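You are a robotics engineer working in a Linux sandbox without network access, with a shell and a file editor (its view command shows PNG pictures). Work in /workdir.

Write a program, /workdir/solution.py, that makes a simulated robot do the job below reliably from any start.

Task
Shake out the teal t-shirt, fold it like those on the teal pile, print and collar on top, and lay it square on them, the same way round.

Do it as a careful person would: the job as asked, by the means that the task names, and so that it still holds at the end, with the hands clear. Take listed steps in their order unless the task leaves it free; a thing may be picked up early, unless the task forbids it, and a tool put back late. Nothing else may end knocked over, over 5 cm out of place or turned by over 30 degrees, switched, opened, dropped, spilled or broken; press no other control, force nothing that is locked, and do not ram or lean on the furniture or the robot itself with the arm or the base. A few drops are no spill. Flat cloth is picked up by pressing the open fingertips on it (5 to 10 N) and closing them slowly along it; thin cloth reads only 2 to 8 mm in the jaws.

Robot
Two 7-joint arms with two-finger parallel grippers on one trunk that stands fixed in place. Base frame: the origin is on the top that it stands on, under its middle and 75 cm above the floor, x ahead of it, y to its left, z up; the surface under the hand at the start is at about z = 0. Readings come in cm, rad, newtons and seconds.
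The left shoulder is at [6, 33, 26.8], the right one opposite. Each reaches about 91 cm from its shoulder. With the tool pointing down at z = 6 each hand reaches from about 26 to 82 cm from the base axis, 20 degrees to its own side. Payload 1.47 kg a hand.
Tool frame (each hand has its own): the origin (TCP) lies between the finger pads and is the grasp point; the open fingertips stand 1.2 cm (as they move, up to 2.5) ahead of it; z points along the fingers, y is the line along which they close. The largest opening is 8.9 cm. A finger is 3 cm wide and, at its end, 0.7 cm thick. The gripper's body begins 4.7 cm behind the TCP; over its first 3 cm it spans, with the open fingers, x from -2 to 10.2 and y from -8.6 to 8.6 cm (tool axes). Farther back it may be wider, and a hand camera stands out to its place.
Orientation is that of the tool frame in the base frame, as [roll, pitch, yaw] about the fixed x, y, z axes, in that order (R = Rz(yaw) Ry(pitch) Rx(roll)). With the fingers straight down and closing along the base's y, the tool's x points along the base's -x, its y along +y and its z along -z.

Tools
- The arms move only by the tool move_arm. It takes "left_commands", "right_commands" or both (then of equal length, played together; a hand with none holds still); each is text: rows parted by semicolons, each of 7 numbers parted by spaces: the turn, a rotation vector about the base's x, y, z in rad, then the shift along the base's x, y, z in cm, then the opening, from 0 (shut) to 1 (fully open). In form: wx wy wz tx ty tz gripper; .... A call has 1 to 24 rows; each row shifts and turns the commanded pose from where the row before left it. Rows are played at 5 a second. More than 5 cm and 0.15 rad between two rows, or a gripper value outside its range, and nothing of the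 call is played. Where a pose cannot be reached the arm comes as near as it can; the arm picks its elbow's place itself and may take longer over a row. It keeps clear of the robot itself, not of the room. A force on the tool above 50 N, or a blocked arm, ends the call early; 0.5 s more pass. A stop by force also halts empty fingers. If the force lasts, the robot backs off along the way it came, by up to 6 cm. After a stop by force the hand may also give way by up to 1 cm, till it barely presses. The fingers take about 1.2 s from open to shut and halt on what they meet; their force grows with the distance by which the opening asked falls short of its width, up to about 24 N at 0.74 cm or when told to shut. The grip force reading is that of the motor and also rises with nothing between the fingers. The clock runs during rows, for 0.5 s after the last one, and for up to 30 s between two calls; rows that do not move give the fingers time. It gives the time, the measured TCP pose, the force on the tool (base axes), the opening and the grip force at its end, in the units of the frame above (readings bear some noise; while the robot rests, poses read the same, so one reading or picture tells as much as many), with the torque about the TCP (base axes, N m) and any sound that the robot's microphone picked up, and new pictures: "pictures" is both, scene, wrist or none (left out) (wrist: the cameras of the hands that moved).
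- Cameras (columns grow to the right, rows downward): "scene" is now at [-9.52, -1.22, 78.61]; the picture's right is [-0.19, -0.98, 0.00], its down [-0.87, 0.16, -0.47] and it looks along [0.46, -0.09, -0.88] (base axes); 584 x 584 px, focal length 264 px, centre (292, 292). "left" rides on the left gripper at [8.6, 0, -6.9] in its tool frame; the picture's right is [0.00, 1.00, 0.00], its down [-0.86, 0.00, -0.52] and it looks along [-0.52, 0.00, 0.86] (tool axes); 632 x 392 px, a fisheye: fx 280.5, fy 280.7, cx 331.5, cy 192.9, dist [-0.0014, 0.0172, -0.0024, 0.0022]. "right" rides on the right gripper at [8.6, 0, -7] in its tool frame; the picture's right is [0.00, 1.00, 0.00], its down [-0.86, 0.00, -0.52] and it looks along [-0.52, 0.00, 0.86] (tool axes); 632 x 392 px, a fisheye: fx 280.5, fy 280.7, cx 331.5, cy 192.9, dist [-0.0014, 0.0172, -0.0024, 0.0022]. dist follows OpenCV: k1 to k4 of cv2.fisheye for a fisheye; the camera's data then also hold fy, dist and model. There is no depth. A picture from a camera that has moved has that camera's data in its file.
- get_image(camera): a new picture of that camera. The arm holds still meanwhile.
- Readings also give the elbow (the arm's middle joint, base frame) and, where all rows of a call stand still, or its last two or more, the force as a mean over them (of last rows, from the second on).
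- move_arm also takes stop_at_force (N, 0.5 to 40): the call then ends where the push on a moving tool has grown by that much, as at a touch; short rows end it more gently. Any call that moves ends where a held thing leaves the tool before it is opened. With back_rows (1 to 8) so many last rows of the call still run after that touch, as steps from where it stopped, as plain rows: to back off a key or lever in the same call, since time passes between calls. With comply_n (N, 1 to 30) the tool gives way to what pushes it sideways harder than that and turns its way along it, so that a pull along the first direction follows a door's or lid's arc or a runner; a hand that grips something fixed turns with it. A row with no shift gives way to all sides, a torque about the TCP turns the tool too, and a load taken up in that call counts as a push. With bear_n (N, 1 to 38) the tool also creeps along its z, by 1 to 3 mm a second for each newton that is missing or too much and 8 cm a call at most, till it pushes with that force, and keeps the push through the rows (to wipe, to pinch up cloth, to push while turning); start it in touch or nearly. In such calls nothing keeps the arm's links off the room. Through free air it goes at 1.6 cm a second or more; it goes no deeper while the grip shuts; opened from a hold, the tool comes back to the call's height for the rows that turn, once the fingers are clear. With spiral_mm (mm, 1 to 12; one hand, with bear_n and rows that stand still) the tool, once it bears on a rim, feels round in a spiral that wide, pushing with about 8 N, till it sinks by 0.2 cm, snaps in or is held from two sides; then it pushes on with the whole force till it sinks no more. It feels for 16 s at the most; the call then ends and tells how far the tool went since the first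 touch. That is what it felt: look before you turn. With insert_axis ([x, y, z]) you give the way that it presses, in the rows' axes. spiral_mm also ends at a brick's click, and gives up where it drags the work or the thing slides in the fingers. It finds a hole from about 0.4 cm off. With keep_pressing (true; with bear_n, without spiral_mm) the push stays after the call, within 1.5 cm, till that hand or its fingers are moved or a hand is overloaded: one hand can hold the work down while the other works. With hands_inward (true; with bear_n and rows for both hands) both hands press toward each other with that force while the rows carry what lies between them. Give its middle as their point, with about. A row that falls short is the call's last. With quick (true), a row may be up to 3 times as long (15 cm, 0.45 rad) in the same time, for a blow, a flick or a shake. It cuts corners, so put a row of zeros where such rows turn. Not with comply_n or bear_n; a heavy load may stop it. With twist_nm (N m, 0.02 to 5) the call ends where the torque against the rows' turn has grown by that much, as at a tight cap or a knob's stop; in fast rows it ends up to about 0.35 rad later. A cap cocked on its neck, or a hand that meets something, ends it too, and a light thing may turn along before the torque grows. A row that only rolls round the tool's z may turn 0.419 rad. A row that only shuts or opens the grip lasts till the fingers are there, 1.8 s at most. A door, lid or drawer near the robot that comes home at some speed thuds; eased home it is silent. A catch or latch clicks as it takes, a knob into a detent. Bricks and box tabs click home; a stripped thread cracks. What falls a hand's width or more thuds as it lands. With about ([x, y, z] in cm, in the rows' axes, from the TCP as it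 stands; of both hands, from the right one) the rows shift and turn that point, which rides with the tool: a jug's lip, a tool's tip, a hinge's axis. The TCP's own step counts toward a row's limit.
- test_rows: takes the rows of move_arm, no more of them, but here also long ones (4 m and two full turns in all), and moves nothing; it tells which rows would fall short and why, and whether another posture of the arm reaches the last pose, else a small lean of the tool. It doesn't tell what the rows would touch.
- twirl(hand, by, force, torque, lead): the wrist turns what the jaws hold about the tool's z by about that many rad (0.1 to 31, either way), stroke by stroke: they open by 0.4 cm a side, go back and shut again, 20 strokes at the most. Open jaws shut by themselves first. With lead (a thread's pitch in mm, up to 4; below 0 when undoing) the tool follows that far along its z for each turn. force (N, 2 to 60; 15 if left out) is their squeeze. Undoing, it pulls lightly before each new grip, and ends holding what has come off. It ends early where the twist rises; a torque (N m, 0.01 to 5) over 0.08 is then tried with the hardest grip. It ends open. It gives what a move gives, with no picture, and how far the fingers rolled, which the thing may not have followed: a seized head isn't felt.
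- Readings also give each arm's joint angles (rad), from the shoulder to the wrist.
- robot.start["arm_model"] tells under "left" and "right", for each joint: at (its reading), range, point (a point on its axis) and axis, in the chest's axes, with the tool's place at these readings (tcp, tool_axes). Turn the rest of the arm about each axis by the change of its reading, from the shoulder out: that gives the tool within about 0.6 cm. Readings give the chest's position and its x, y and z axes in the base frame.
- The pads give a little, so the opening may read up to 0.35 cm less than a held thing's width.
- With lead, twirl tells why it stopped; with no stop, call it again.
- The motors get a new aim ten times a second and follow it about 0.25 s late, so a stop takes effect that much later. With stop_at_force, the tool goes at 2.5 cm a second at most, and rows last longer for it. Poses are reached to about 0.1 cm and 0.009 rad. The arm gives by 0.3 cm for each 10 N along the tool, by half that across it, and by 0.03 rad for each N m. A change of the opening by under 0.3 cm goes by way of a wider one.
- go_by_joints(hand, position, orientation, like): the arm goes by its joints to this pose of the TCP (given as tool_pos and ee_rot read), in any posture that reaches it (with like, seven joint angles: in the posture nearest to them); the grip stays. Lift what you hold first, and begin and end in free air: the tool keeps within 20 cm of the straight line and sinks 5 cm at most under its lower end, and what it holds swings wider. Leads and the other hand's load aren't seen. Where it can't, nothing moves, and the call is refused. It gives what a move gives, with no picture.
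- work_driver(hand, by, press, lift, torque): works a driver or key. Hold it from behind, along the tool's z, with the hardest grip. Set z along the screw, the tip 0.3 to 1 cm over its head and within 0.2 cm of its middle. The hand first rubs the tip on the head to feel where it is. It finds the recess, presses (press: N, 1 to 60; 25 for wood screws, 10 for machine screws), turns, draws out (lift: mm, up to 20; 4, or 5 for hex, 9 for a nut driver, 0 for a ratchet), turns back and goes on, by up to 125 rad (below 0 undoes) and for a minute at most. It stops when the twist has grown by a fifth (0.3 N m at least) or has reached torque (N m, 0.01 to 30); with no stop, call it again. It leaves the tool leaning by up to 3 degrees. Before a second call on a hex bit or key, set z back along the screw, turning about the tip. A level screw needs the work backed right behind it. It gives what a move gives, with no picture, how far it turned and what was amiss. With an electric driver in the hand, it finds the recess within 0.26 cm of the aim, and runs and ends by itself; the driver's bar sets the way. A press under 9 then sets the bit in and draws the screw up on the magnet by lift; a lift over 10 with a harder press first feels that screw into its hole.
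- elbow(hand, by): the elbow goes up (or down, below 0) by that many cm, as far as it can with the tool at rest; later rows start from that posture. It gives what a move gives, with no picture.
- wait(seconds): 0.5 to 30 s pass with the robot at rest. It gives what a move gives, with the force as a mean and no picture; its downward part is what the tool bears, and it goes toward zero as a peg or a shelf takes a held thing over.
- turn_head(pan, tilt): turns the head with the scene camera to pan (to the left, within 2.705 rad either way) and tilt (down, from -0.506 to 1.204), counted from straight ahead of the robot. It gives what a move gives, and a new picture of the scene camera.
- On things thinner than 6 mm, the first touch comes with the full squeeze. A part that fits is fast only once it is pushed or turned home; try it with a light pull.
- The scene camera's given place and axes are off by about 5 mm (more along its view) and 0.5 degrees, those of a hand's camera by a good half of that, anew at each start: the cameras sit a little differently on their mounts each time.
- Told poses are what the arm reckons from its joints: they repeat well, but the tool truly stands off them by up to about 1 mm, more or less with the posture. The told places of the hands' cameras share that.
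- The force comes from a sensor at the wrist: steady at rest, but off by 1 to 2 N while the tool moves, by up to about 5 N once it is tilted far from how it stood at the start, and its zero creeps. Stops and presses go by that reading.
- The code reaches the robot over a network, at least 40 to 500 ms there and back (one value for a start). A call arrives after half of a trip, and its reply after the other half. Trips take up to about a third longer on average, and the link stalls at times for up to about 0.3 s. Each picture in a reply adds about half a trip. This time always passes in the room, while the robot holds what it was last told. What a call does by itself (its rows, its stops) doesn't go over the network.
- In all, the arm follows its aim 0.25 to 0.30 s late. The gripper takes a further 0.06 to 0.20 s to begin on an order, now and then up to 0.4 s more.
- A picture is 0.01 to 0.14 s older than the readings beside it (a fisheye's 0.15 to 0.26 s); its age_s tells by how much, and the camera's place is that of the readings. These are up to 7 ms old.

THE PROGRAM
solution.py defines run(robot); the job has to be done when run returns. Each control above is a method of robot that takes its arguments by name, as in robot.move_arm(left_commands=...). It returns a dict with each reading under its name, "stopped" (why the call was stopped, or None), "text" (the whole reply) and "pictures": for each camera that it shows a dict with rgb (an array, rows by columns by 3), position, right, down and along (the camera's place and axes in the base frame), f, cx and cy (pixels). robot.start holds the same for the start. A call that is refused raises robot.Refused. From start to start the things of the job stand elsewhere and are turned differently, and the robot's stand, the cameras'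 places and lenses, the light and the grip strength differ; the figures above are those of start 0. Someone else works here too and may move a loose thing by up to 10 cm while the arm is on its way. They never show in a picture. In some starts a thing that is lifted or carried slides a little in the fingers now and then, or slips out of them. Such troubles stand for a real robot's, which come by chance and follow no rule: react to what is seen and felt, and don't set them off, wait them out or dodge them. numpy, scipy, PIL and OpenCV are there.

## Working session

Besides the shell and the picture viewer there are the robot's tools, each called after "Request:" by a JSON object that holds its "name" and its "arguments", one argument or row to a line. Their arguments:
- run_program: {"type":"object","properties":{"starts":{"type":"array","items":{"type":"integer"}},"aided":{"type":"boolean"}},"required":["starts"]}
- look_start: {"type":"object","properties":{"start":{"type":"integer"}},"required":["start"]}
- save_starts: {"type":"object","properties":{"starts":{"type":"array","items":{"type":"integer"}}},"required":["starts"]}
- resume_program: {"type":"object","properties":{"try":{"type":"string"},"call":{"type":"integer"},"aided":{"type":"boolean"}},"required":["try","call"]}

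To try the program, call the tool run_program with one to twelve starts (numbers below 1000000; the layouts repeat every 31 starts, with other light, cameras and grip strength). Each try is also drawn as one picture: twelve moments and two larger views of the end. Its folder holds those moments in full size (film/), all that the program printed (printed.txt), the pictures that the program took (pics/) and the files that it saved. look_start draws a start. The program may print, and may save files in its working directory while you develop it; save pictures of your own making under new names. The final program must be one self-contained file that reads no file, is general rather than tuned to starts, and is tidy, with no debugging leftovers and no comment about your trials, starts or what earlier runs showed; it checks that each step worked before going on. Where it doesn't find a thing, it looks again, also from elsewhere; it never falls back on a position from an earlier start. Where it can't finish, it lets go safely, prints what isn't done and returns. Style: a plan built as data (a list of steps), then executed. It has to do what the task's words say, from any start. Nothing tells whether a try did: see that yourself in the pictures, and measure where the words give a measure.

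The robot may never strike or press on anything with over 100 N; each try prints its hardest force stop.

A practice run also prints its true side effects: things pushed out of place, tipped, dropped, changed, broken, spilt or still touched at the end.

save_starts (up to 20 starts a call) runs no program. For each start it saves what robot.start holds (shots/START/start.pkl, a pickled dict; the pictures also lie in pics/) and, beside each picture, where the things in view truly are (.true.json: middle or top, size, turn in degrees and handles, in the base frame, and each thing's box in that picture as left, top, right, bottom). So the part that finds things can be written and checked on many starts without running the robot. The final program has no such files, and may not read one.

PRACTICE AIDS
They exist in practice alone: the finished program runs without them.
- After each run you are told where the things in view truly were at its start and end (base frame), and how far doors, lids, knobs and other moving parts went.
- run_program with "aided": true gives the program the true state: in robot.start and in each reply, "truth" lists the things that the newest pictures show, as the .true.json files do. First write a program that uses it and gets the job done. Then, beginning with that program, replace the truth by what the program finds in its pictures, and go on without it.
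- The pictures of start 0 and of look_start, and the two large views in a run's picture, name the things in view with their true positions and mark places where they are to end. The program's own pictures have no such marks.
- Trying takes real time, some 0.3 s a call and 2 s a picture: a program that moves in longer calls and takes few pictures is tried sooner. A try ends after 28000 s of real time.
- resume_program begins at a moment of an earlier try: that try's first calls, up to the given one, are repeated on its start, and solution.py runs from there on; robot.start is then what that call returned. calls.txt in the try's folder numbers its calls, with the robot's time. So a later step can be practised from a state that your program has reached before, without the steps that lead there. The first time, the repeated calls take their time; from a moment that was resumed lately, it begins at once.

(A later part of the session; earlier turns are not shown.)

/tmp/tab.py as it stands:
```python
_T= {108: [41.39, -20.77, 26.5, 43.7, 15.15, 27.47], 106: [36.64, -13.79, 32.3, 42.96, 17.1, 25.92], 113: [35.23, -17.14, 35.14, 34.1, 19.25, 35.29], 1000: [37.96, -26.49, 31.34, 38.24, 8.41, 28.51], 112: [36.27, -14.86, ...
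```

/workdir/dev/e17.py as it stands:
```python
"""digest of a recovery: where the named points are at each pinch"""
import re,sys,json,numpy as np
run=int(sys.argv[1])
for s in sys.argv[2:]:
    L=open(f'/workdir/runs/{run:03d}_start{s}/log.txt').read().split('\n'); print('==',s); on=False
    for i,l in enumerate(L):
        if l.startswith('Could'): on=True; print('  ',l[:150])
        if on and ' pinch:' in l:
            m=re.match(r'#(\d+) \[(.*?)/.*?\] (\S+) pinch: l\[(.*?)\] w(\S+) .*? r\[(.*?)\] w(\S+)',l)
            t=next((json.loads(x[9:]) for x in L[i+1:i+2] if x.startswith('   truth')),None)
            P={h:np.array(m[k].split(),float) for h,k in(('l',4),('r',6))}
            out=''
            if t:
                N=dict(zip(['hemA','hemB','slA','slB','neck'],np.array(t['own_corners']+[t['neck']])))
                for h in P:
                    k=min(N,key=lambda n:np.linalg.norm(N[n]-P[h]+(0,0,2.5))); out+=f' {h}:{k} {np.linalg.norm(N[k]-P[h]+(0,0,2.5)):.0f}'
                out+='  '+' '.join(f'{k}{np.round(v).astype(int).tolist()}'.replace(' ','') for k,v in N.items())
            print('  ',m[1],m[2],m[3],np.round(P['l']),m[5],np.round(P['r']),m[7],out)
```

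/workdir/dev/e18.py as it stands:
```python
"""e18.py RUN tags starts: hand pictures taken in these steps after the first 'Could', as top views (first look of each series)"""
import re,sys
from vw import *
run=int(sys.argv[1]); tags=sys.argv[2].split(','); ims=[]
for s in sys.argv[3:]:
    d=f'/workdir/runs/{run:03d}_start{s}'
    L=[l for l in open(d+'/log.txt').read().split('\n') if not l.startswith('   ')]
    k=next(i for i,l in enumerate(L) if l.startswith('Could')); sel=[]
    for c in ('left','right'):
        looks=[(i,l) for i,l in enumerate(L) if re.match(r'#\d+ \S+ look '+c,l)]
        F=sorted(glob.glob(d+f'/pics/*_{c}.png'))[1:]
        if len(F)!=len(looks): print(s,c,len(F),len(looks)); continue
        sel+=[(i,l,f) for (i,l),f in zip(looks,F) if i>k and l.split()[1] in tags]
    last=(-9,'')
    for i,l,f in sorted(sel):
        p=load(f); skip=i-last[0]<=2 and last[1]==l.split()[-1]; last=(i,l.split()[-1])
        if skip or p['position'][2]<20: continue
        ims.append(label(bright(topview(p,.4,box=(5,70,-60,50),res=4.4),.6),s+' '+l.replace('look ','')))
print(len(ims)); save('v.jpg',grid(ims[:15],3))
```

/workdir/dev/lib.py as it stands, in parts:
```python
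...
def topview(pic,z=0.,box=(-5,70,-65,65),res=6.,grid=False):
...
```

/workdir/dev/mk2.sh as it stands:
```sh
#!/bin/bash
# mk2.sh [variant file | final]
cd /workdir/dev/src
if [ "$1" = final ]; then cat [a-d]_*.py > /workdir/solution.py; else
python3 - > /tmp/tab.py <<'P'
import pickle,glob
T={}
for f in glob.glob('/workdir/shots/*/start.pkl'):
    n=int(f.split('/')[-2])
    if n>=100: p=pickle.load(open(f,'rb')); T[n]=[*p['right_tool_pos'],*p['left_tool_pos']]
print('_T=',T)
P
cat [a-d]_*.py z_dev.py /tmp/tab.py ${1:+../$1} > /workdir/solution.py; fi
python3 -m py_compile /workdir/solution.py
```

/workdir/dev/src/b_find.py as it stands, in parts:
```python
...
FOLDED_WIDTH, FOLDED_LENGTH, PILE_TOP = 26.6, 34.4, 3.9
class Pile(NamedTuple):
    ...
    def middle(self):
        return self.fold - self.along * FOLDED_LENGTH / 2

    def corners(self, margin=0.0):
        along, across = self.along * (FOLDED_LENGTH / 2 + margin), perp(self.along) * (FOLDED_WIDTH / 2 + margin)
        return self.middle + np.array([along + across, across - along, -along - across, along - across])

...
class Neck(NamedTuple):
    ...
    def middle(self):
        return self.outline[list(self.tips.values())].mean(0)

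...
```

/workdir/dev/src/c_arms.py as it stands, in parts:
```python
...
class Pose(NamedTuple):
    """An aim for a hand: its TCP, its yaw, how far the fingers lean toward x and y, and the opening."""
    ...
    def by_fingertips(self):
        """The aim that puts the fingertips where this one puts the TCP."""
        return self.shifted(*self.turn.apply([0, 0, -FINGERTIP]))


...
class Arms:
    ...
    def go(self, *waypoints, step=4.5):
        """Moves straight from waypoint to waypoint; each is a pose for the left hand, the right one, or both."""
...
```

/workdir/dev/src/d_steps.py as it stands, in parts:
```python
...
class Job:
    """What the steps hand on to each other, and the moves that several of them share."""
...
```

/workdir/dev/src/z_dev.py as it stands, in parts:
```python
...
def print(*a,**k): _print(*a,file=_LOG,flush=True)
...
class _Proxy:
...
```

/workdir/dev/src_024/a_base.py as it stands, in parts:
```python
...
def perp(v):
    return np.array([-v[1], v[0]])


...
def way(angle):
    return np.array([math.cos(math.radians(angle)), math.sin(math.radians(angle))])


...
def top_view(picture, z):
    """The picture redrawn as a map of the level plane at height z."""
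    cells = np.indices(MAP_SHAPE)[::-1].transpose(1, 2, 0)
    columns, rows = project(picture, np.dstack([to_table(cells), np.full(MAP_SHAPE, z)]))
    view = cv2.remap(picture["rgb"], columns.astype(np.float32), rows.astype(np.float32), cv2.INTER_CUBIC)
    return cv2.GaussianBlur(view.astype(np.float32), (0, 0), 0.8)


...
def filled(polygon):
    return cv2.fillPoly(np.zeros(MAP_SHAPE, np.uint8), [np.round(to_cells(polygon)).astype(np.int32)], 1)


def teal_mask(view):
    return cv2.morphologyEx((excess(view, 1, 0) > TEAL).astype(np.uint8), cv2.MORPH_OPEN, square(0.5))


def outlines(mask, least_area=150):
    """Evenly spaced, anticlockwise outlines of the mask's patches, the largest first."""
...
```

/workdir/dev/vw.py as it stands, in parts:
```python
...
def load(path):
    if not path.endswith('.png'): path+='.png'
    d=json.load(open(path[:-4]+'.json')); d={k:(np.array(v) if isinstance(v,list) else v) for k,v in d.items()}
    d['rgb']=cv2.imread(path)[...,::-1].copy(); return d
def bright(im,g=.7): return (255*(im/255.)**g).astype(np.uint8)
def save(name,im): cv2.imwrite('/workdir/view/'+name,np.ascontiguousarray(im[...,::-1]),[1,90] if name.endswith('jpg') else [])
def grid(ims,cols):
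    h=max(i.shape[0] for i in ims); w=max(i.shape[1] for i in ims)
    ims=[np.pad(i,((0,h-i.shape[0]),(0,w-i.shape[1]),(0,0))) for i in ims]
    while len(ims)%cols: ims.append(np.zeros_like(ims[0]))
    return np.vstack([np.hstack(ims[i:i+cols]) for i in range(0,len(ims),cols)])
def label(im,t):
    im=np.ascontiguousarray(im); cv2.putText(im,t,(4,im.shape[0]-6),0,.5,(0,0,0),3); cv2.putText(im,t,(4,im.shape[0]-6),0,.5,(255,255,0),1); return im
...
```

```bash
cd /workdir/dev; python3 e17.py 25 105 106 107 108 111 113 114 115 116 117 | cut -c1-190; python3 e15.py 25 2>&1 | cut -c1-240 | grep -v incomplete; python3 e18.py 25 take_by_shoulder 105 106 107 108 111 113 114 115 116 117
```

```text
== 105
   Could not spread it: induced.
   20 45.0 take_by_diagonal [39. 12.  3.] 0.72 [ 44. -21.  40.] 0.36  l:hemA 2 r:neck 16  hemA[38,14,0] hemB[48,7,2] slA[48,-21,21] slB[47,-12,0] neck[49,-24,23]
   29 71.9 take_by_shoulder [19. 20.  4.] 0.64 [ 50. -20.   3.] 0.24  l:hemA 4 r:slB 15  hemA[16,21,2] hemB[26,12,4] slA[40,-35,1] slB[58,-7,1] neck[38,-35,0]
   Could not take it by its far fold line: the print is not on top.
   Could not take it by its far fold line: the print is not on top.
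   64 127.3 take_by_side [36. 20.  3.] 0.44 [ 56. -33.   3.] 0.40  l:hemB 4 r:neck 16  hemA[20,19,0] hemB[35,24,1] slA[62,-20,-9] slB[32,-30,1] neck[42,-40,0]
   76 156.8 take_by_fold_line [47. 19.  3.] 0.44 [ 48. -39.   3.] 0.48  l:hemA 11 r:neck 11  hemA[57,24,0] hemB[20,23,2] slA[37,-29,1] slB[62,-30,-10] neck[38,-43,0]
   88 187.0 take_by_half_line [ 32. -10.   3.] 0.68 [ 49. -10.   3.] 0.72  l:slB 19 r:slA 18  hemA[43,20,0] hemB[35,20,0] slA[49,-28,0] slB[32,-29,0] neck[42,-42,0]
== 106
   Could not spread it: induced.
   20 53.3 take_by_diagonal [44. 13. 40.] 0.29 [ 38. -24.   3.] 0.72  l:hemB 3 r:neck 4  hemA[35,7,1] hemB[42,16,37] slA[42,-2,1] slB[42,-7,0] neck[42,-22,0]
   29 79.8 take_by_shoulder [19. 21.  5.] 0.29 [48. -8.  3.] 0.43  l:hemB 3 r:slA 9  hemA[57,7,0] hemB[19,24,2] slA[45,-17,1] slB[40,-37,0] neck[27,-37,1]
   Could not shake it out: the cloth has slipped out of the left hand.
   39 107.2 take_by_diagonal [45. -6.  4.] 0.95 [ 44. -21.  40.] 0.32  l:hemB 3 r:hemA 19  hemA[47,-26,20] hemB[48,-4,2] slA[52,-4,2] slB[39,-15,4] neck[41,-17,0]
   Could not spread it from these: the cloth has slipped out of the left hand.
   48 133.7 take_by_diagonal [46.  5.  3.] 0.72 [ 44. -21.  40.] 0.13  l:slA 4 r:hemA 19  hemA[42,-25,19] hemB[47,-4,5] slA[47,9,2] slB[44,-24,0] neck[49,-6,0]
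   Could not spread it from these: the cloth has slipped out of the right hand.
   56 159.4 take_by_diagonal [44. 13. 40.] 0.65 [ 50. -17.   3.] 0.65  l:slA 4 r:hemA 5  hemA[50,-22,2] hemB[37,-5,0] slA[44,16,40] slB[45,0,0] neck[44,17,13]
   65 186.8 take_by_shoulder [19. 21.  5.] 0.59 [ 52. -18.   3.] 0.52  l:slA 4 r:hemB 2  hemA[22,-45,1] hemB[52,-16,0] slA[19,24,5] slB[63,-13,0] neck[42,18,0]
== 107
   Could not fold its sides under: induced.
   30 63.5 take_by_diagonal [44. 13. 40.] 0.32 [ 42. -13.   3.] 0.96  l:hemA 10 r:slA 1  hemA[42,21,32] hemB[46,17,3] slA[42,-14,1] slB[50,-8,1] neck[40,-12,0]
   39 87.4 take_by_shoulder [19. 20.  4.] 0.29 [37. -9.  3.] 0.40  l:hemA 8 r:hemB 18  hemA[25,25,0] hemB[47,6,0] slA[22,-40,2] slB[33,-31,0] neck[21,-38,0]
   Could not shake it out: there is too little cloth between the hands.
   48 111.7 take_by_diagonal [41.  2.  3.] 0.48 [ 44. -21.  40.] 0.29  l:slB 4 r:hemB 19  hemA[47,-1,1] hemB[48,-19,20] slA[44,-24,2] slB[41,6,0] neck[45,-17,1]
   57 135.1 take_by_shoulder [19. 20.  4.] 0.45 [ 52. -26.   3.] 0.35  l:slB 4 r:slA 5  hemA[57,-8,1] hemB[39,-35,0] slA[54,-30,1] slB[17,24,3] neck[45,3,0]
   Could not take it by its far fold line: the print is not on top.
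   Could not take it by its far fold line: the print is not on top.
   Could not take the shirt by a shoulder and a hem corner: the collar does not show.
   Could not take the shirt by a shoulder and a hem corner: the collar does not show.
   117 208.7 take_by_end [46. 40. 34.] 8.88 [ 57. -25.   3.] 0.35  l:hemA 42 r:hemB 11  hemA[61,21,-3] hemB[62,-27,-8] slA[23,-43,0] slB[18,21,0] neck[32,-12,1]
== 108
   Could not fold its sides under: induced.
   Could not take it by opposite corners: no hand holds it.
   31 60.9 take_by_end [46. 41. 34.] 4.05 [ 54. -31.   4.] 0.82  l:hemB 36 r:slB 1  hemA[54,20,0] hemB[45,21,1] slA[46,-24,1] slB[54,-30,0] neck[53,-40,1]
   39 81.0 take_by_end [44. -2.  3.] 0.85 [ 44. -21.  40.] 0.65  l:hemB 8 r:slB 3  hemA[51,2,0] hemB[51,-4,0] slA[46,-20,6] slB[46,-22,35] neck[41,-27,29]
   48 102.3 take_by_diagonal [44. 13. 40.] 0.75 [46. -6.  3.] 0.85  l:hemA 9 r:slB 3  hemA[45,19,31] hemB[49,13,20] slA[48,-1,0] slB[46,-8,3] neck[38,-4,0]
   57 127.7 take_by_shoulder [19. 21.  4.] 0.68 [ 32. -28.   3.] 0.44  l:hemA 5 r:slA 7  hemA[24,22,0] hemB[34,19,2] slA[31,-35,2] slB[25,-31,4] neck[25,-36,0]
   Could not take it by its far fold line: the collar does not show.
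   Could not take it by its far fold line: the collar does not show.
   Could not take the shirt by a shoulder and a hem corner: the collar does not show.
   Could not take the shirt by a shoulder and a hem corner: the collar does not show.
   116 201.8 take_by_end [46. 41. 34.] 8.84 [54. 11.  3.] 0.44  l:slB 43 r:slB 3  hemA[26,16,0] hemB[36,7,2] slA[28,-39,2] slB[56,13,0] neck[54,-24,0]
   124 223.3 take_by_end [45.  6.  3.] 0.65 [ 44. -21.  40.] 0.44  l:hemB 3 r:slB 3  hemA[46,-6,2] hemB[46,9,0] slA[38,-3,0] slB[45,-18,38] neck[46,-27,5]
== 111
   Could not fold its sides under: induced.
   31 61.0 take_by_diagonal [47. 12.  3.] 0.64 [ 44. -21.  40.] 0.32  l:hemB 3 r:neck 10  hemA[45,9,2] hemB[48,14,2] slA[45,-17,0] slB[47,-20,13] neck[47,-26,29]
   40 88.4 take_by_shoulder [19. 15.  5.] 0.56 [ 47. -30.   3.] 0.52  l:hemB 3 r:slB 4  hemA[18,11,4] hemB[18,17,4] slA[56,-20,1] slB[42,-30,1] neck[32,-44,0]
   Could not take it by its far fold line: the hem does not lie straight.
   Could not take it by its far fold line: the hem does not lie straight.
   77 141.5 take_by_side [21. 12.  3.] 0.64 [ 55. -29.   3.] 0.28  l:hemB 4 r:neck 16  hemA[18,8,1] hemB[18,15,0] slA[33,-35,1] slB[62,-14,-4] neck[42,-40,0]
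   Could not take it by its far fold line: the print is not on top.
   Could not take it by its far fold line: the print is not on top.
   112 193.0 take_by_side [41.  9.  3.] 0.60 [ 49. -27.   3.] 0.36  l:hemA 4 r:slB 13  hemA[45,12,0] hemB[13,13,0] slA[58,-12,1] slB[40,-37,0] neck[37,-39,0]
== 113
   Could not shake it out: induced.
   19 45.5 take_by_diagonal [44. 10.  3.] 1.00 [ 44. -21.  40.] 0.37  l:hemA 5 r:neck 16  hemA[40,13,1] hemB[52,-5,1] slA[47,-20,21] slB[44,-12,0] neck[49,-24,22]
   28 70.1 take_by_shoulder [19. 21.  4.] 0.93 [ 49. -15.   3.] 0.41  l:hemA 6 r:slB 15  hemA[17,27,0] hemB[34,19,0] slA[40,-36,0] slB[55,-2,1] neck[38,-32,0]
   Could not take it by its far fold line: the print is not on top.
   Could not take it by its far fold line: the print is not on top.
   63 122.2 take_by_side [26. 21.  3.] 0.37 [ 54. -26.   3.] 0.41  l:hemB 4 r:slA 16  hemA[22,24,0] hemB[26,25,1] slA[62,-13,-5] slB[32,-25,1] neck[40,-35,0]
   Could not take it by its far fold line: the shirt no longer lies where it was seen.
   Could not take it by its far fold line: the shirt no longer lies where it was seen.
   94 175.3 take_by_side [52. 22.  3.] 0.41 [ 54. -34.   3.] 0.44  l:hemA 6 r:slB 15  hemA[55,27,1] hemB[20,23,0] slA[36,-28,1] slB[62,-26,-8] neck[38,-40,0]
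== 114
   Could not lay it on the pile: induced.
   43 95.6 take_by_end [44. 13. 40.] 0.60 [43. -0.  3.] 0.60  l:slA 26 r:slB 2  hemA[48,5,0] hemB[47,18,7] slA[42,12,11] slB[43,-2,1] neck[42,17,2]
   53 120.0 take_by_diagonal [36.  9.  3.] 0.65 [ 44. -21.  40.] 0.53  l:hemB 3 r:slB 2  hemA[49,-13,0] hemB[36,12,0] slA[47,2,0] slB[45,-23,38] neck[49,-16,5]
   62 144.1 take_by_shoulder [19. 16.  5.] 0.60 [ 56. -12.   3.] 0.35  l:hemB 4 r:hemA 11  hemA[47,-5,2] hemB[16,18,2] slA[62,-2,-2] slB[23,-47,2] neck[52,-33,0]
   75 169.7 take_by_fold_line [32. 12.  3.] 0.65 [ 49. -38.   3.] 0.40  l:hemA 7 r:neck 11  hemA[38,10,0] hemB[17,14,0] slA[31,-39,1] slB[61,-23,-7] neck[40,-45,0]
   87 196.6 take_by_half_line [ 31. -13.   3.] 0.75 [ 50. -13.   3.] 0.68  l:slB 18 r:slA 18  hemA[46,7,1] hemB[36,15,0] slA[49,-30,0] slB[32,-30,2] neck[42,-44,0]
== 115
   Could not see that it lies square: induced.
   49 125.2 take_off_pile [44. 61. 40.] 8.88 [29. 33.  8.] 0.23  l:slB 39 r:hemA 5  hemA[24,34,4] hemB[24,49,6] slA[30,41,4] slB[27,46,6] neck[20,43,4]
   57 147.1 take_by_end [48.  6.  3.] 0.63 [ 44. -21.  40.] 0.20  l:hemB 3 r:neck 18  hemA[42,-3,1] hemB[49,3,0] slA[48,-5,5] slB[47,-28,15] neck[40,-19,20]
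   66 170.4 take_by_diagonal [44. 13. 40.] 0.59 [41. -6.  3.] 0.82  l:hemB 6 r:neck 5  hemA[40,8,12] hemB[43,16,32] slA[49,-7,2] slB[44,-3,0] neck[42,-2,2]
   Could not spread it from these: there is too little cloth between the hands.
   75 197.0 take_by_diagonal [46. -4.  4.] 1.06 [ 44. -21.  40.] 0.73  l:hemA 6 r:neck 5  hemA[45,-10,1] hemB[37,-12,0] slA[51,-15,30] slB[46,-21,30] neck[45,-16,36]
   Could not spread it from these: there is too little cloth between the hands.
   Could not take it by opposite corners: stopped in row 9 (right hand): the force on the tool passed its limit at 50 N (the readings are from after the 
   Could not take it by one end: stopped in row 7 (left hand): the force on the tool passed its limit at 51 N (the readings are from after the stop); the
   Could not take it by one end: stopped in row 4 (right hand): the force on the tool passed its limit at 54 N (the readings are from after the stop); th
   92 240.9 take_by_end [47. 12.  3.] 0.40 [ 44. -21.  40.] 0.23  l:hemA 4 r:neck 8  hemA[45,8,0] hemB[48,16,1] slA[48,-3,4] slB[49,-27,10] neck[46,-16,32]
== 116
   Could not shake it out: induced.
   19 38.1 take_by_diagonal [44. 13. 40.] 0.28 [ 45. -21.   3.] 0.55  l:hemB 4 r:neck 5  hemA[46,2,3] hemB[46,16,38] slA[45,2,0] slB[37,-9,0] neck[46,-16,0]
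   28 62.4 take_by_shoulder [19. 20.  5.] 0.23 [ 50. -11.   3.] 0.39  l:hemB 4 r:slA 3  hemA[55,7,0] hemB[17,23,4] slA[52,-14,0] slB[40,-46,1] neck[28,-41,1]
   Could not take it by its far fold line: the shirt no longer lies where it was seen.
   Could not take it by its far fold line: the shirt no longer lies where it was seen.
   Could not take the shirt by a shoulder and a hem corner: the shirt no longer lies where it was seen.
   71 125.6 take_by_side [56. 22.  3.] 0.44 [ 58. -30.   3.] 0.16  l:hemA 4 r:neck 12  hemA[57,27,0] hemB[19,24,1] slA[20,-20,3] slB[62,-21,-17] neck[46,-35,0]
   Could not take it by its far fold line: the print is not on top.
   Could not take it by its far fold line: the print is not on top.
   Could not take the shirt by a shoulder and a hem corner: the collar does not show.
   116 187.7 take_by_end [46. 40. 34.] 8.88 [ 58. -31.   3.] 0.44  l:hemB 37 r:slA 6  hemA[16,23,0] hemB[53,22,0] slA[62,-34,-1] slB[38,-22,1] neck[35,-36,0]
== 117
   Could not take the shirt by a shoulder and a hem corner: induced.
   9 17.8 take_by_end [46. 40. 34.] 8.88 [ 52. -21.   3.] 0.63  l:hemB 40 r:slA 6  hemA[23,-2,0] hemB[32,19,0] slA[53,-15,2] slB[14,2,0] neck[33,-26,0]
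   17 36.8 take_by_end [40. -2.  3.] 1.35 [ 44. -21.  40.] 0.59  l:hemA 5 r:slA 9  hemA[36,2,2] hemB[51,-3,0] slA[47,-22,29] slB[51,-7,0] neck[40,-24,21]
   26 59.6 take_by_diagonal [44. 13. 40.] 1.19 [38.  3.  3.] 0.56  l:hemA 5 r:slA 1  hemA[42,18,38] hemB[50,19,14] slA[38,2,0] slB[43,10,11] neck[37,18,3]
   35 88.1 take_by_shoulder [19. 21.  4.] 1.12 [38.  4.  3.] 0.36  l:hemA 5 r:hemB 3  hemA[18,25,5] hemB[39,6,1] slA[20,-36,0] slB[38,24,0] neck[39,-13,0]
   Could not shake it out: the cloth has slipped out of the right hand.
   44 111.3 take_by_diagonal [44. 13. 40.] 1.06 [41. -1.  3.] 1.29  l:hemA 4 r:slA 2  hemA[42,17,37] hemB[49,14,12] slA[41,1,0] slB[41,12,10] neck[48,5,2]
   Could not spread it from these: there is too little cloth between the hands.
   53 136.8 take_by_diagonal [46.  1.  3.] 0.63 [ 44. -21.  40.] 1.16  l:slB 3 r:slA 2  hemA[46,6,1] hemB[42,-15,0] slA[44,-20,36] slB[46,-1,2] neck[47,-19,29]
   62 158.4 take_by_shoulder [19. 21.  4.] 0.53 [ 33. -18.   3.] 0.43  l:slB 4 r:neck 12  hemA[18,26,4] hemB[46,-5,0] slA[19,-34,0] slB[18,18,3] neck[22,-20,3]
   Could not shake it out: there is too little cloth between the hands.
118 None | L [14.1 13.7 13.8 13.9 14.  13.7] R [14.1 14.  13.9 15.1 15.2 14.4] max 14.1 15.2 W 29.2 (pile 13.9 13.6) s -17.0 18.8 (-16.6 18.1) neck -0.4 strip [23.1 25.4 25.4] [-11.1  12. ]
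119 None | L [13.6 13.5 13.7 14.1 14.2 13.9] R [14.4 14.3 14.8 15.4 16.8 13.8] max 14.2 16.8 W 31.0 (pile 14.1 13.9) s -18.5 18.3 (-16.8 18.0) neck -1.5 strip [24.4 25.5 24.8] [-11.3  13.1]
mean  left right W flare Wfold neck [14.1 16.  30.1  5.7 28.1 -1. ] sd [0.1 0.8 0.9 0.7 0.1 0.5]
12
```

View /workdir/view/v.jpg

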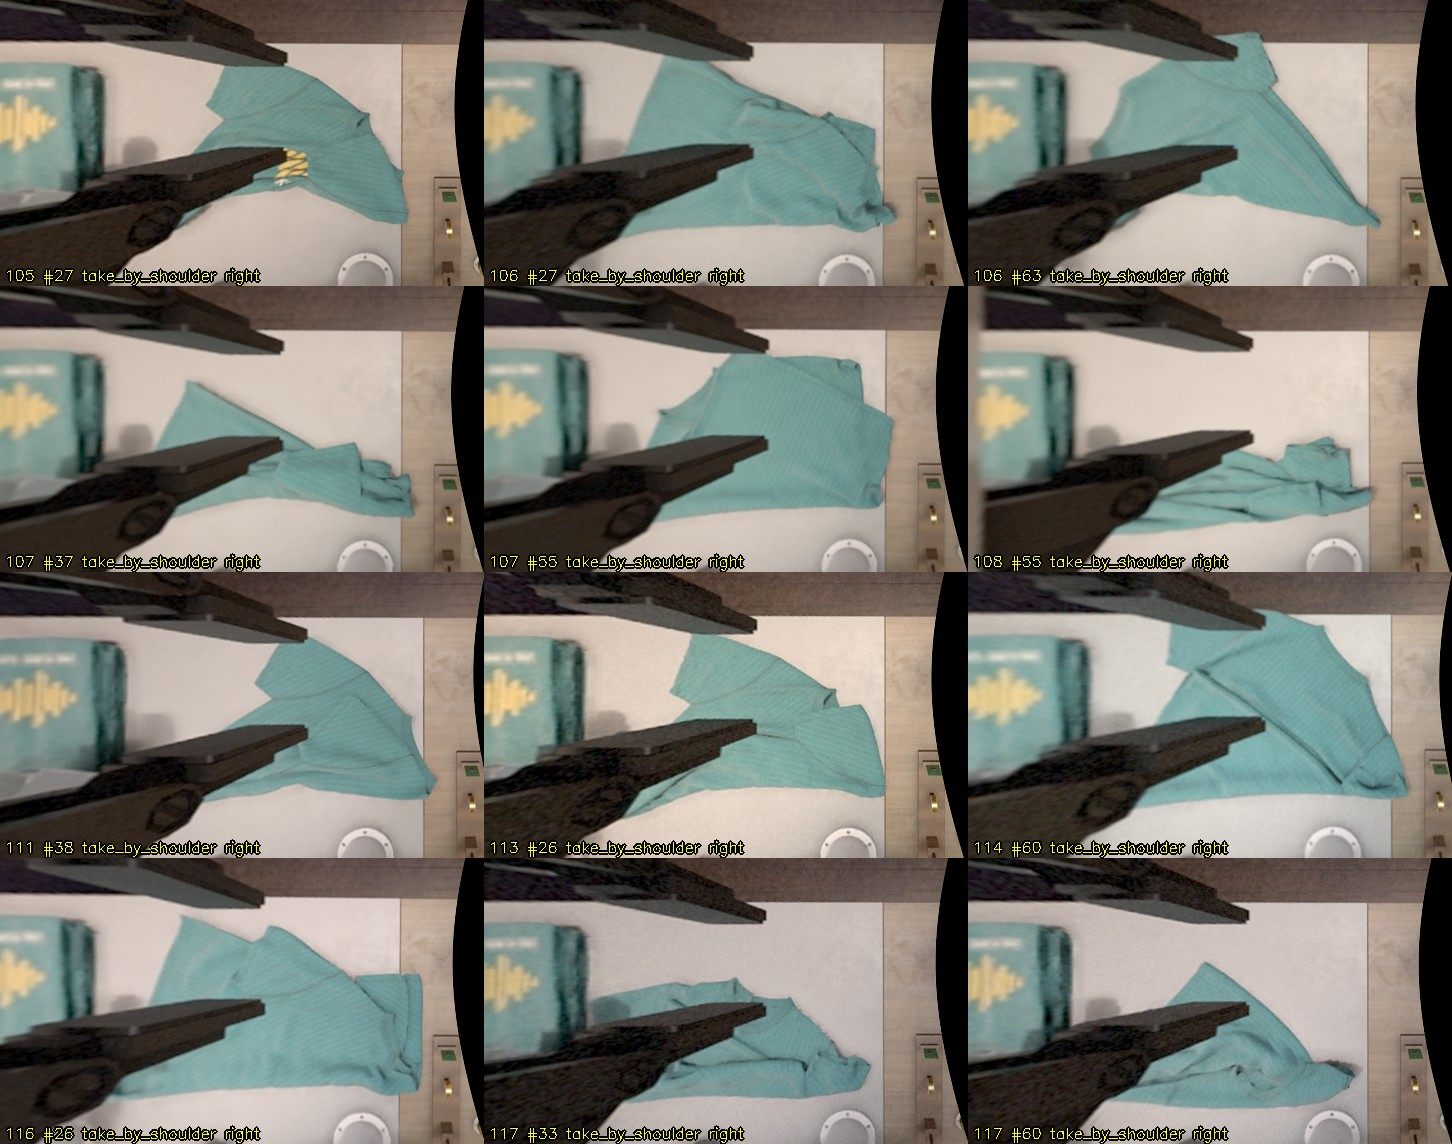

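```bash
cd /workdir/dev; for s in 107 115 116; do echo == $s; grep -v '^   ' ../runs/025_start$s/log.txt | grep -B2 -A1 'passed its limit' | grep '^#' | cut -c1-330; done; cat > e20.py <<'P'
"""e20.py RUN:START ...: final left pictures (raw crops) + strip view"""
import re,sys
from vw import *
ims=[]
for a in sys.argv[1:]:
    run,s=a.split(':'); d=f'/workdir/runs/{int(run):03d}_start{s}'
    P=[load(f) for f in sorted(glob.glob(d+'/pics/*_left.png'))]; y=P[-1]['position'][1]
    R=[p for p in (load(f) for f in sorted(glob.glob(d+'/pics/*_right.png'))) if p['position'][2]>40 and p['position'][0]>52]
    ims.append(label(bright(topview(R[-1],.8,box=(20,62,y-92,y-18),res=7.),.6),a+' strip'))
    ims.append(label(bright(topview(P[-1],5.5,box=(14,60,y-22,y+22),res=7.),.6),a))
    ims.append(label(bright(topview(P[-3],5.5,box=(14,60,y-22,y+22),res=7.),.6),a+' from right'))
rows=[np.hstack([np.pad(i,((0,330-i.shape[0]),(0,0),(0,0))) for i in ims[k:k+3]]) for k in range(0,len(ims),3)]
save('v.jpg',grid(rows,1))
P
python3 e20.py 25:119 25:118 24:116 24:119
```

```text
== 107
#40 [92.0/2081] shake_out : l[67.5 15.8 52.3] w0.24 F[ -0.7 -21.3   0. ] e[13 31 56] q7 -1.2 r[ 68.  -35.6  51.8] w0.35 F[ 0.3 21.2  0.4] e[ 11 -33  56] q7 1.4 
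#41 [92.8/2102] take_by_diagonal : l[67.5 16.3 52.1] w3.92 F[ 0.3  0.7 -0.7] e[13 31 56] q7 -1.2 r[ 68.  -36.1  51.4] w0.32 F[ 0.7 -1.2 -1. ] e[ 11 -33  56] q7 1.4 STOP stopped in row 1 (left hand): the force on the tool passed its limit at 50 N (the readings are from after the stop); the commanded pose is now the measured one
#42 [95.6/2147] take_by_diagonal : l[45.9 39.8 33.9] w8.88 F[-0.5 -0.2  0.8] e[ 4 33 57] q7 -1.6 r[ 68.  -35.9  51.5] w0.32 F[ 0.4 -0.2 -1.8] e[ 11 -33  56] q7 1.4 
== 115
#77 [203.3/3031] take_by_diagonal : l[68.1 20.7 52. ] w4.03 F[  0.9 -19.9  -0.5] e[12 29 56] q7 -1.3 r[ 68.2 -37.6  51.8] w0.69 F[-0.4 21.2 -1.7] e[ 12 -33  56] q7 1.4 
#78 [205.8/3062] take_by_diagonal : l[56.5 31.8 39.6] w8.35 F[  5.8 -22.2   3.5] e[ 7 42 55] q7 -1.2 r[ 67.9 -31.5  50.7] w0.26 F[-7.5 23.4 -1.5] e[ 12 -33  56] q7 1.3 STOP stopped in row 9 (right hand): the force on the tool passed its limit at 50 N (the readings are from after the stop); the commanded pose is now the measured 
#79 [206.9/3073] take_by_end : l[58.6 33.1 39.8] w6.20 F[  5.3 -25.4   2.9] e[ 7 42 55] q7 -1.2 r[ 67.9 -31.1  50.4] w0.26 F[-4.4 25.5 -4.8] e[ 12 -33  56] q7 1.3 
#80 [209.3/3100] take_by_end : l[50.5 38.7 37.8] w8.75 F[  5.4 -16.4   3.3] e[ 5 44 55] q7 -1.2 r[ 67.2 -24.7  49.7] w0.26 F[-6.2 13.8 -2.7] e[ 12 -32  56] q7 1.3 STOP stopped in row 7 (left hand): the force on the tool passed its limit at 51 N (the readings are from after the stop); the commanded pose is now the measured one
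#81 [210.4/3112] take_by_end : l[49.3 40.6 36.5] w8.45 F[  7.  -18.8   2.4] e[ 5 44 54] q7 -1.3 r[ 67.1 -24.   49.4] w0.26 F[-6.3 19.7 -4.3] e[ 12 -32  56] q7 1.3 
#82 [212.4/3133] take_by_end : l[46.  40.4 34.2] w8.65 F[  9.2 -22.    4.1] e[ 4 44 54] q7 -1.2 r[ 67.  -23.6  49.2] w0.26 F[-9.1 22.5 -6.2] e[ 12 -32  56] q7 1.3 
#83 [214.0/3147] take_by_end : l[46.7 37.6 35.1] w8.55 F[  9.7 -24.5   5.5] e[ 4 43 55] q7 -1.2 r[ 66.5 -27.   51.5] w0.26 F[-9.6 25.3 -5.1] e[ 11 -33  56] q7 1.3 STOP stopped in row 4 (right hand): the force on the tool passed its limit at 54 N (the readings are from after the stop); the commanded pose is now the measured one
#84 [215.1/3156] take_by_end : l[46.1 39.9 34.1] w8.48 F[ 12.4 -31.9   7.3] e[ 4 44 54] q7 -1.2 r[ 66.3 -26.1  51. ] w0.26 F[-12.4  32.7  -8.6] e[ 11 -33  56] q7 1.3 
#85 [216.7/3182] take_by_end : l[46.3 45.2 40.9] w8.88 F[ 0.4  2.6 -0.2] e[ 5 42 55] q7 -1.4 r[ 66.2 -25.2  51.1] w0.26 F[-1.5 -2.2 -1.6] e[ 11 -33  56] q7 1.3 STOP stopped in row 4 (right hand): the force on the tool passed its limit at 51 N (the readings are from after the stop); the commanded pose is now the measured one
#86 [218.5/3198] take_by_end : l[46.  40.2 34. ] w8.88 F[ 0.1  0.2 -0.1] e[ 4 44 55] q7 -1.3 r[ 66.1 -24.6  51. ] w0.26 F[-0.1  0.1 -2. ] e[ 12 -32  56] q7 1.3 
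== 116
#30 [69.5/1545] shake_out : l[68.  17.5 40.3] w0.23 F[ -0.8 -13.9   0.4] e[12 31 56] q7 -1.0 r[ 68.  -37.7  40.2] w0.39 F[-0.8 13.9  0.8] e[ 10 -33  56] q7 1.4 
#31 [73.8/1637] spread : l[19.7 18.4  4.6] w0.23 F[  1.5 -19.    0.2] e[11 31 56] q7 -1.3 r[ 23.4 -38.9   4.7] w0.37 F[-1.4 19.5  0. ] e[ 12 -34  56] q7 1.5 
#32 [74.7/1664] spread : l[19.6 18.6  4.6] w3.36 F[-0.2  0.2  0. ] e[11 31 56] q7 -1.3 r[ 23.4 -38.9   4.7] w3.89 F[-1.2  0.4  0.3] e[ 12 -34  56] q7 1.5 STOP stopped in row 1 (right hand): the force on the tool passed its limit at 50 N (the readings are from after the stop); the commanded pose is now the measured one
#33 [75.9/1680] spread : l[21.8 17.8 11. ] w4.05 F[ 0.1  0.3 -0.2] e[ 7 31 56] q7 -1.3 r[ 26.5 -37.9  11. ] w3.96 F[-1.1 -0.1  0.5] e[  9 -34  56] q7 1.5 
```

View /workdir/view/v.jpg

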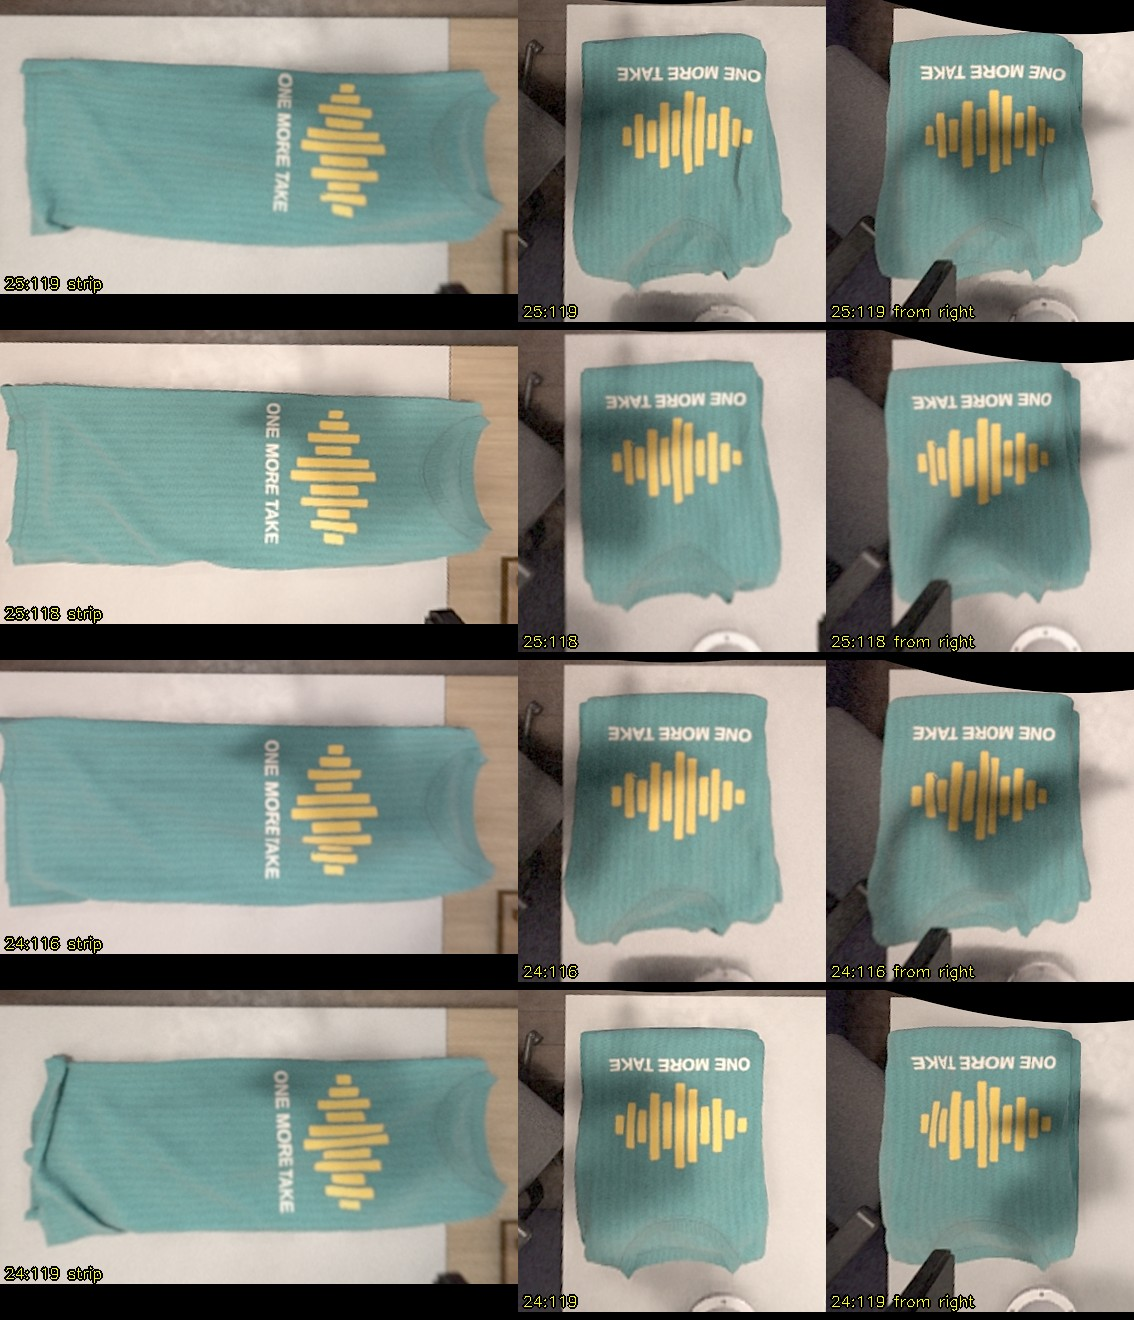

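```bash
cd /workdir/dev; tail -8 ../runs/025_start119/calls.txt; grep '   truth' ../runs/025_start119/log.txt | tail -1; grep -E '^(pile|#4[0-9]|#5)' ../runs/025_start119/log.txt | cut -c1-200 | tail -14; cat > r1.py <<'P'
def run(robot):
    p=_Proxy(robot); job=Job(p); a=job.arms
    pile=job.pile=Pile(np.array([54.49,41.63]),way(1.0))
    def look():
        a.go({'left':Pose(45,pile.middle[1],40,180,grip=1)}); pic=a.look('left')
        o=outlines(teal_mask(top_view(pic,PILE_TOP+1.5))&filled(pile.corners(15)))[0]
        s,t=(o-pile.middle)@pile.along,(o-pile.middle)@perp(pile.along)
        for side in(-1,1): print('side',side,np.array([(side*t[np.abs(s-k)<1.5]).max() for k in (15,9,3,-3,-6,-9,-12,-15)]))
        k=np.argmax(np.abs(t)); return s[k],t[k]
    for trial in range(3):
        s,t=look(); side=np.sign(t); print('bulge',s,t)
        def tip(out,z): return {'left':Pose(*(pile.middle+pile.along*s+perp(pile.along)*side*out),z,180,-25).by_fingertips()}
        a.go(tip(abs(t)+2.5,14),tip(abs(t)+2.5,2.0))
        a.go(tip(15.5,2.5),tip(14.6,PILE_TOP+.4),tip(13,PILE_TOP+.7),tip(13,PILE_TOP+.7),step=1)
        a.look('left')
        a.go(tip(15,PILE_TOP+1),tip(16,14))
    look()
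    a.go({'left':Pose(42,pile.middle[1]-14,30,180,grip=1)}); a.look('left')
P
./mk2.sh r1.py
```

```text
44 102.9 s move_arm
45 105.5 s move_arm
46 107.9 s move_arm
47 108.0 s get_image
48 111.0 s move_arm
49 111.1 s get_image
50 113.4 s move_arm
51 113.5 s get_image
   truth {"centre": [38.0, 41.3, 5.3], "corners": [[54.3, 29.4, 6.1], [53.7, 53.8, 5.7], [22.4, 53.2, 7.7], [27.1, 23.8, 3.7]], "top_z": 8.2, "own_corners": [[24.6, 31.8, 4.1], [26.3, 47.8, 5.9], [29.3, 41.6, 4.4], [29.5, 48.1, 6.7]], "lies_open": 0.28, "neck": [19.8, 39.6, 4.1]}
#5 take_by_side look left
pile [54.5, 41.68] 0.35
#40 [89.1/1712] lay_on_pile : l[55.  52.6 15.7] w2.64 F[ 0.1  0.1 -0.1] e[25 56 32] q7 -1.3 r[51.  26.4 14.3] w2.64 F[ 0.1  0.2 -0.9] e[ 28 -21  43] q7 2.2 
#41 [91.1/1719] pat_flat : l[55.  52.5 15.7] w2.64 F[0.2 0.  0. ] e[25 56 32] q7 -1.3 r[44.1  6.5 26.3] w8.88 F[-0.1  0.6 -0.1] e[ 16 -26  54] q7 2.4 
#42 [96.4/1747] pat_flat : l[51.9 50.2 14.7] w5.28 F[0.  0.3 0.2] e[12 62 32] q7 0.5 r[44.1  6.5 26.2] w8.88 F[0.  0.5 0.1] e[ 16 -26  54] q7 2.4 
#43 [99.5/1773] pat_flat : l[52.1 33.2 14.9] w5.28 F[0.1 0.  0. ] e[19 59 33] q7 0.8 r[44.1  6.6 26.2] w8.88 F[ 0.   0.4 -0.1] e[ 16 -26  54] q7 2.4 
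#44 [102.9/1800] pat_flat : l[32.3 50.  15.2] w5.28 F[0.2 0.  0.1] e[ 2 62 31] q7 0.5 r[44.1  6.6 26.2] w8.88 F[0.  0.5 0.1] e[ 16 -26  54] q7 2.4 
#45 [105.5/1821] pat_flat : l[32.4 33.  15.2] w5.28 F[0.  0.  0.4] e[10 62 34] q7 1.0 r[44.1  6.6 26.2] w8.88 F[0.  0.4 0.2] e[ 16 -26  54] q7 2.4 
#46 [107.9/1823] ? : l[42.  27.7 29.9] w8.88 F[0.1 0.2 0.2] e[16 58 41] q7 1.0 r[44.   6.6 26.2] w8.88 F[0.  0.3 0. ] e[ 16 -26  54] q7 2.4 
#47 ? look left
#48 [111.0/1828] ? : l[42.  55.4 30.1] w8.88 F[0.1 0.3 0.1] e[ 6 62 35] q7 0.4 r[44.1  6.6 26.2] w8.88 F[0.  0.4 0. ] e[ 16 -26  54] q7 2.4 
#49 ? look left
#50 [113.4/1832] inspect : l[45.  41.8 39.9] w8.88 F[0.1 0.  0.3] e[13 57 43] q7 0.6 r[44.1  6.6 26.2] w8.88 F[0.  0.4 0. ] e[ 16 -26  54] q7 2.4 
#51 inspect look left
```

```bash
cd /workdir; ls; ls dev dev/src; wc -l dev/src/*; cat dev/mk2.sh; cat dev/r1.py
```

```text
__pycache__
dev
pics
runs
shots
solution.py
start0
view
dev:
cloth
e1.py
e10.py
e11.py
e12.py
e13.py
e14.py
e15.py
e16.py
e17.py
e18.py
e19.py
e2.py
e20.py
e3.py
e4.py
e5.py
e6.py
e7.py
e8.py
e9.py
fake.py
fake2.py
fake3.py
head.py
kin.py
lib.py
mk.sh
mk2.sh
p1.py
r1.py
sheet0.py
src
src_013
src_021
src_022
src_023
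src_024
t.py
toy.py
v1.py
v2.py
v3.py
v4.py
v5.py
v6.py
v7.py
v8.py
v9.py
vis.py
vw.py

dev/src:
a_base.py
b_find.py
c_arms.py
d_steps.py
z_dev.py
  155 dev/src/a_base.py
  209 dev/src/b_find.py
  164 dev/src/c_arms.py
  398 dev/src/d_steps.py
   63 dev/src/z_dev.py
  989 total
#!/bin/bash
# mk2.sh [variant file | final]
cd /workdir/dev/src
if [ "$1" = final ]; then cat [a-d]_*.py > /workdir/solution.py; else
python3 - > /tmp/tab.py <<'P'
import pickle,glob
T={}
for f in glob.glob('/workdir/shots/*/start.pkl'):
    n=int(f.split('/')[-2])
    if n>=100: p=pickle.load(open(f,'rb')); T[n]=[*p['right_tool_pos'],*p['left_tool_pos']]
print('_T=',T)
P
cat [a-d]_*.py z_dev.py /tmp/tab.py ${1:+../$1} > /workdir/solution.py; fi
python3 -m py_compile /workdir/solution.py
def run(robot):
    p=_Proxy(robot); job=Job(p); a=job.arms
    pile=job.pile=Pile(np.array([54.49,41.63]),way(1.0))
    def look():
        a.go({'left':Pose(45,pile.middle[1],40,180,grip=1)}); pic=a.look('left')
        o=outlines(teal_mask(top_view(pic,PILE_TOP+1.5))&filled(pile.corners(15)))[0]
        s,t=(o-pile.middle)@pile.along,(o-pile.middle)@perp(pile.along)
        for side in(-1,1): print('side',side,np.array([(side*t[np.abs(s-k)<1.5]).max() for k in (15,9,3,-3,-6,-9,-12,-15)]))
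        k=np.argmax(np.abs(t)); return s[k],t[k]
    for trial in range(3):
        s,t=look(); side=np.sign(t); print('bulge',s,t)
        def tip(out,z): return {'left':Pose(*(pile.middle+pile.along*s+perp(pile.along)*side*out),z,180,-25).by_fingertips()}
        a.go(tip(abs(t)+2.5,14),tip(abs(t)+2.5,2.0))
        a.go(tip(15.5,2.5),tip(14.6,PILE_TOP+.4),tip(13,PILE_TOP+.7),tip(13,PILE_TOP+.7),step=1)
        a.look('left')
        a.go(tip(15,PILE_TOP+1),tip(16,14))
    look()
    a.go({'left':Pose(42,pile.middle[1]-14,30,180,grip=1)}); a.look('left')
```

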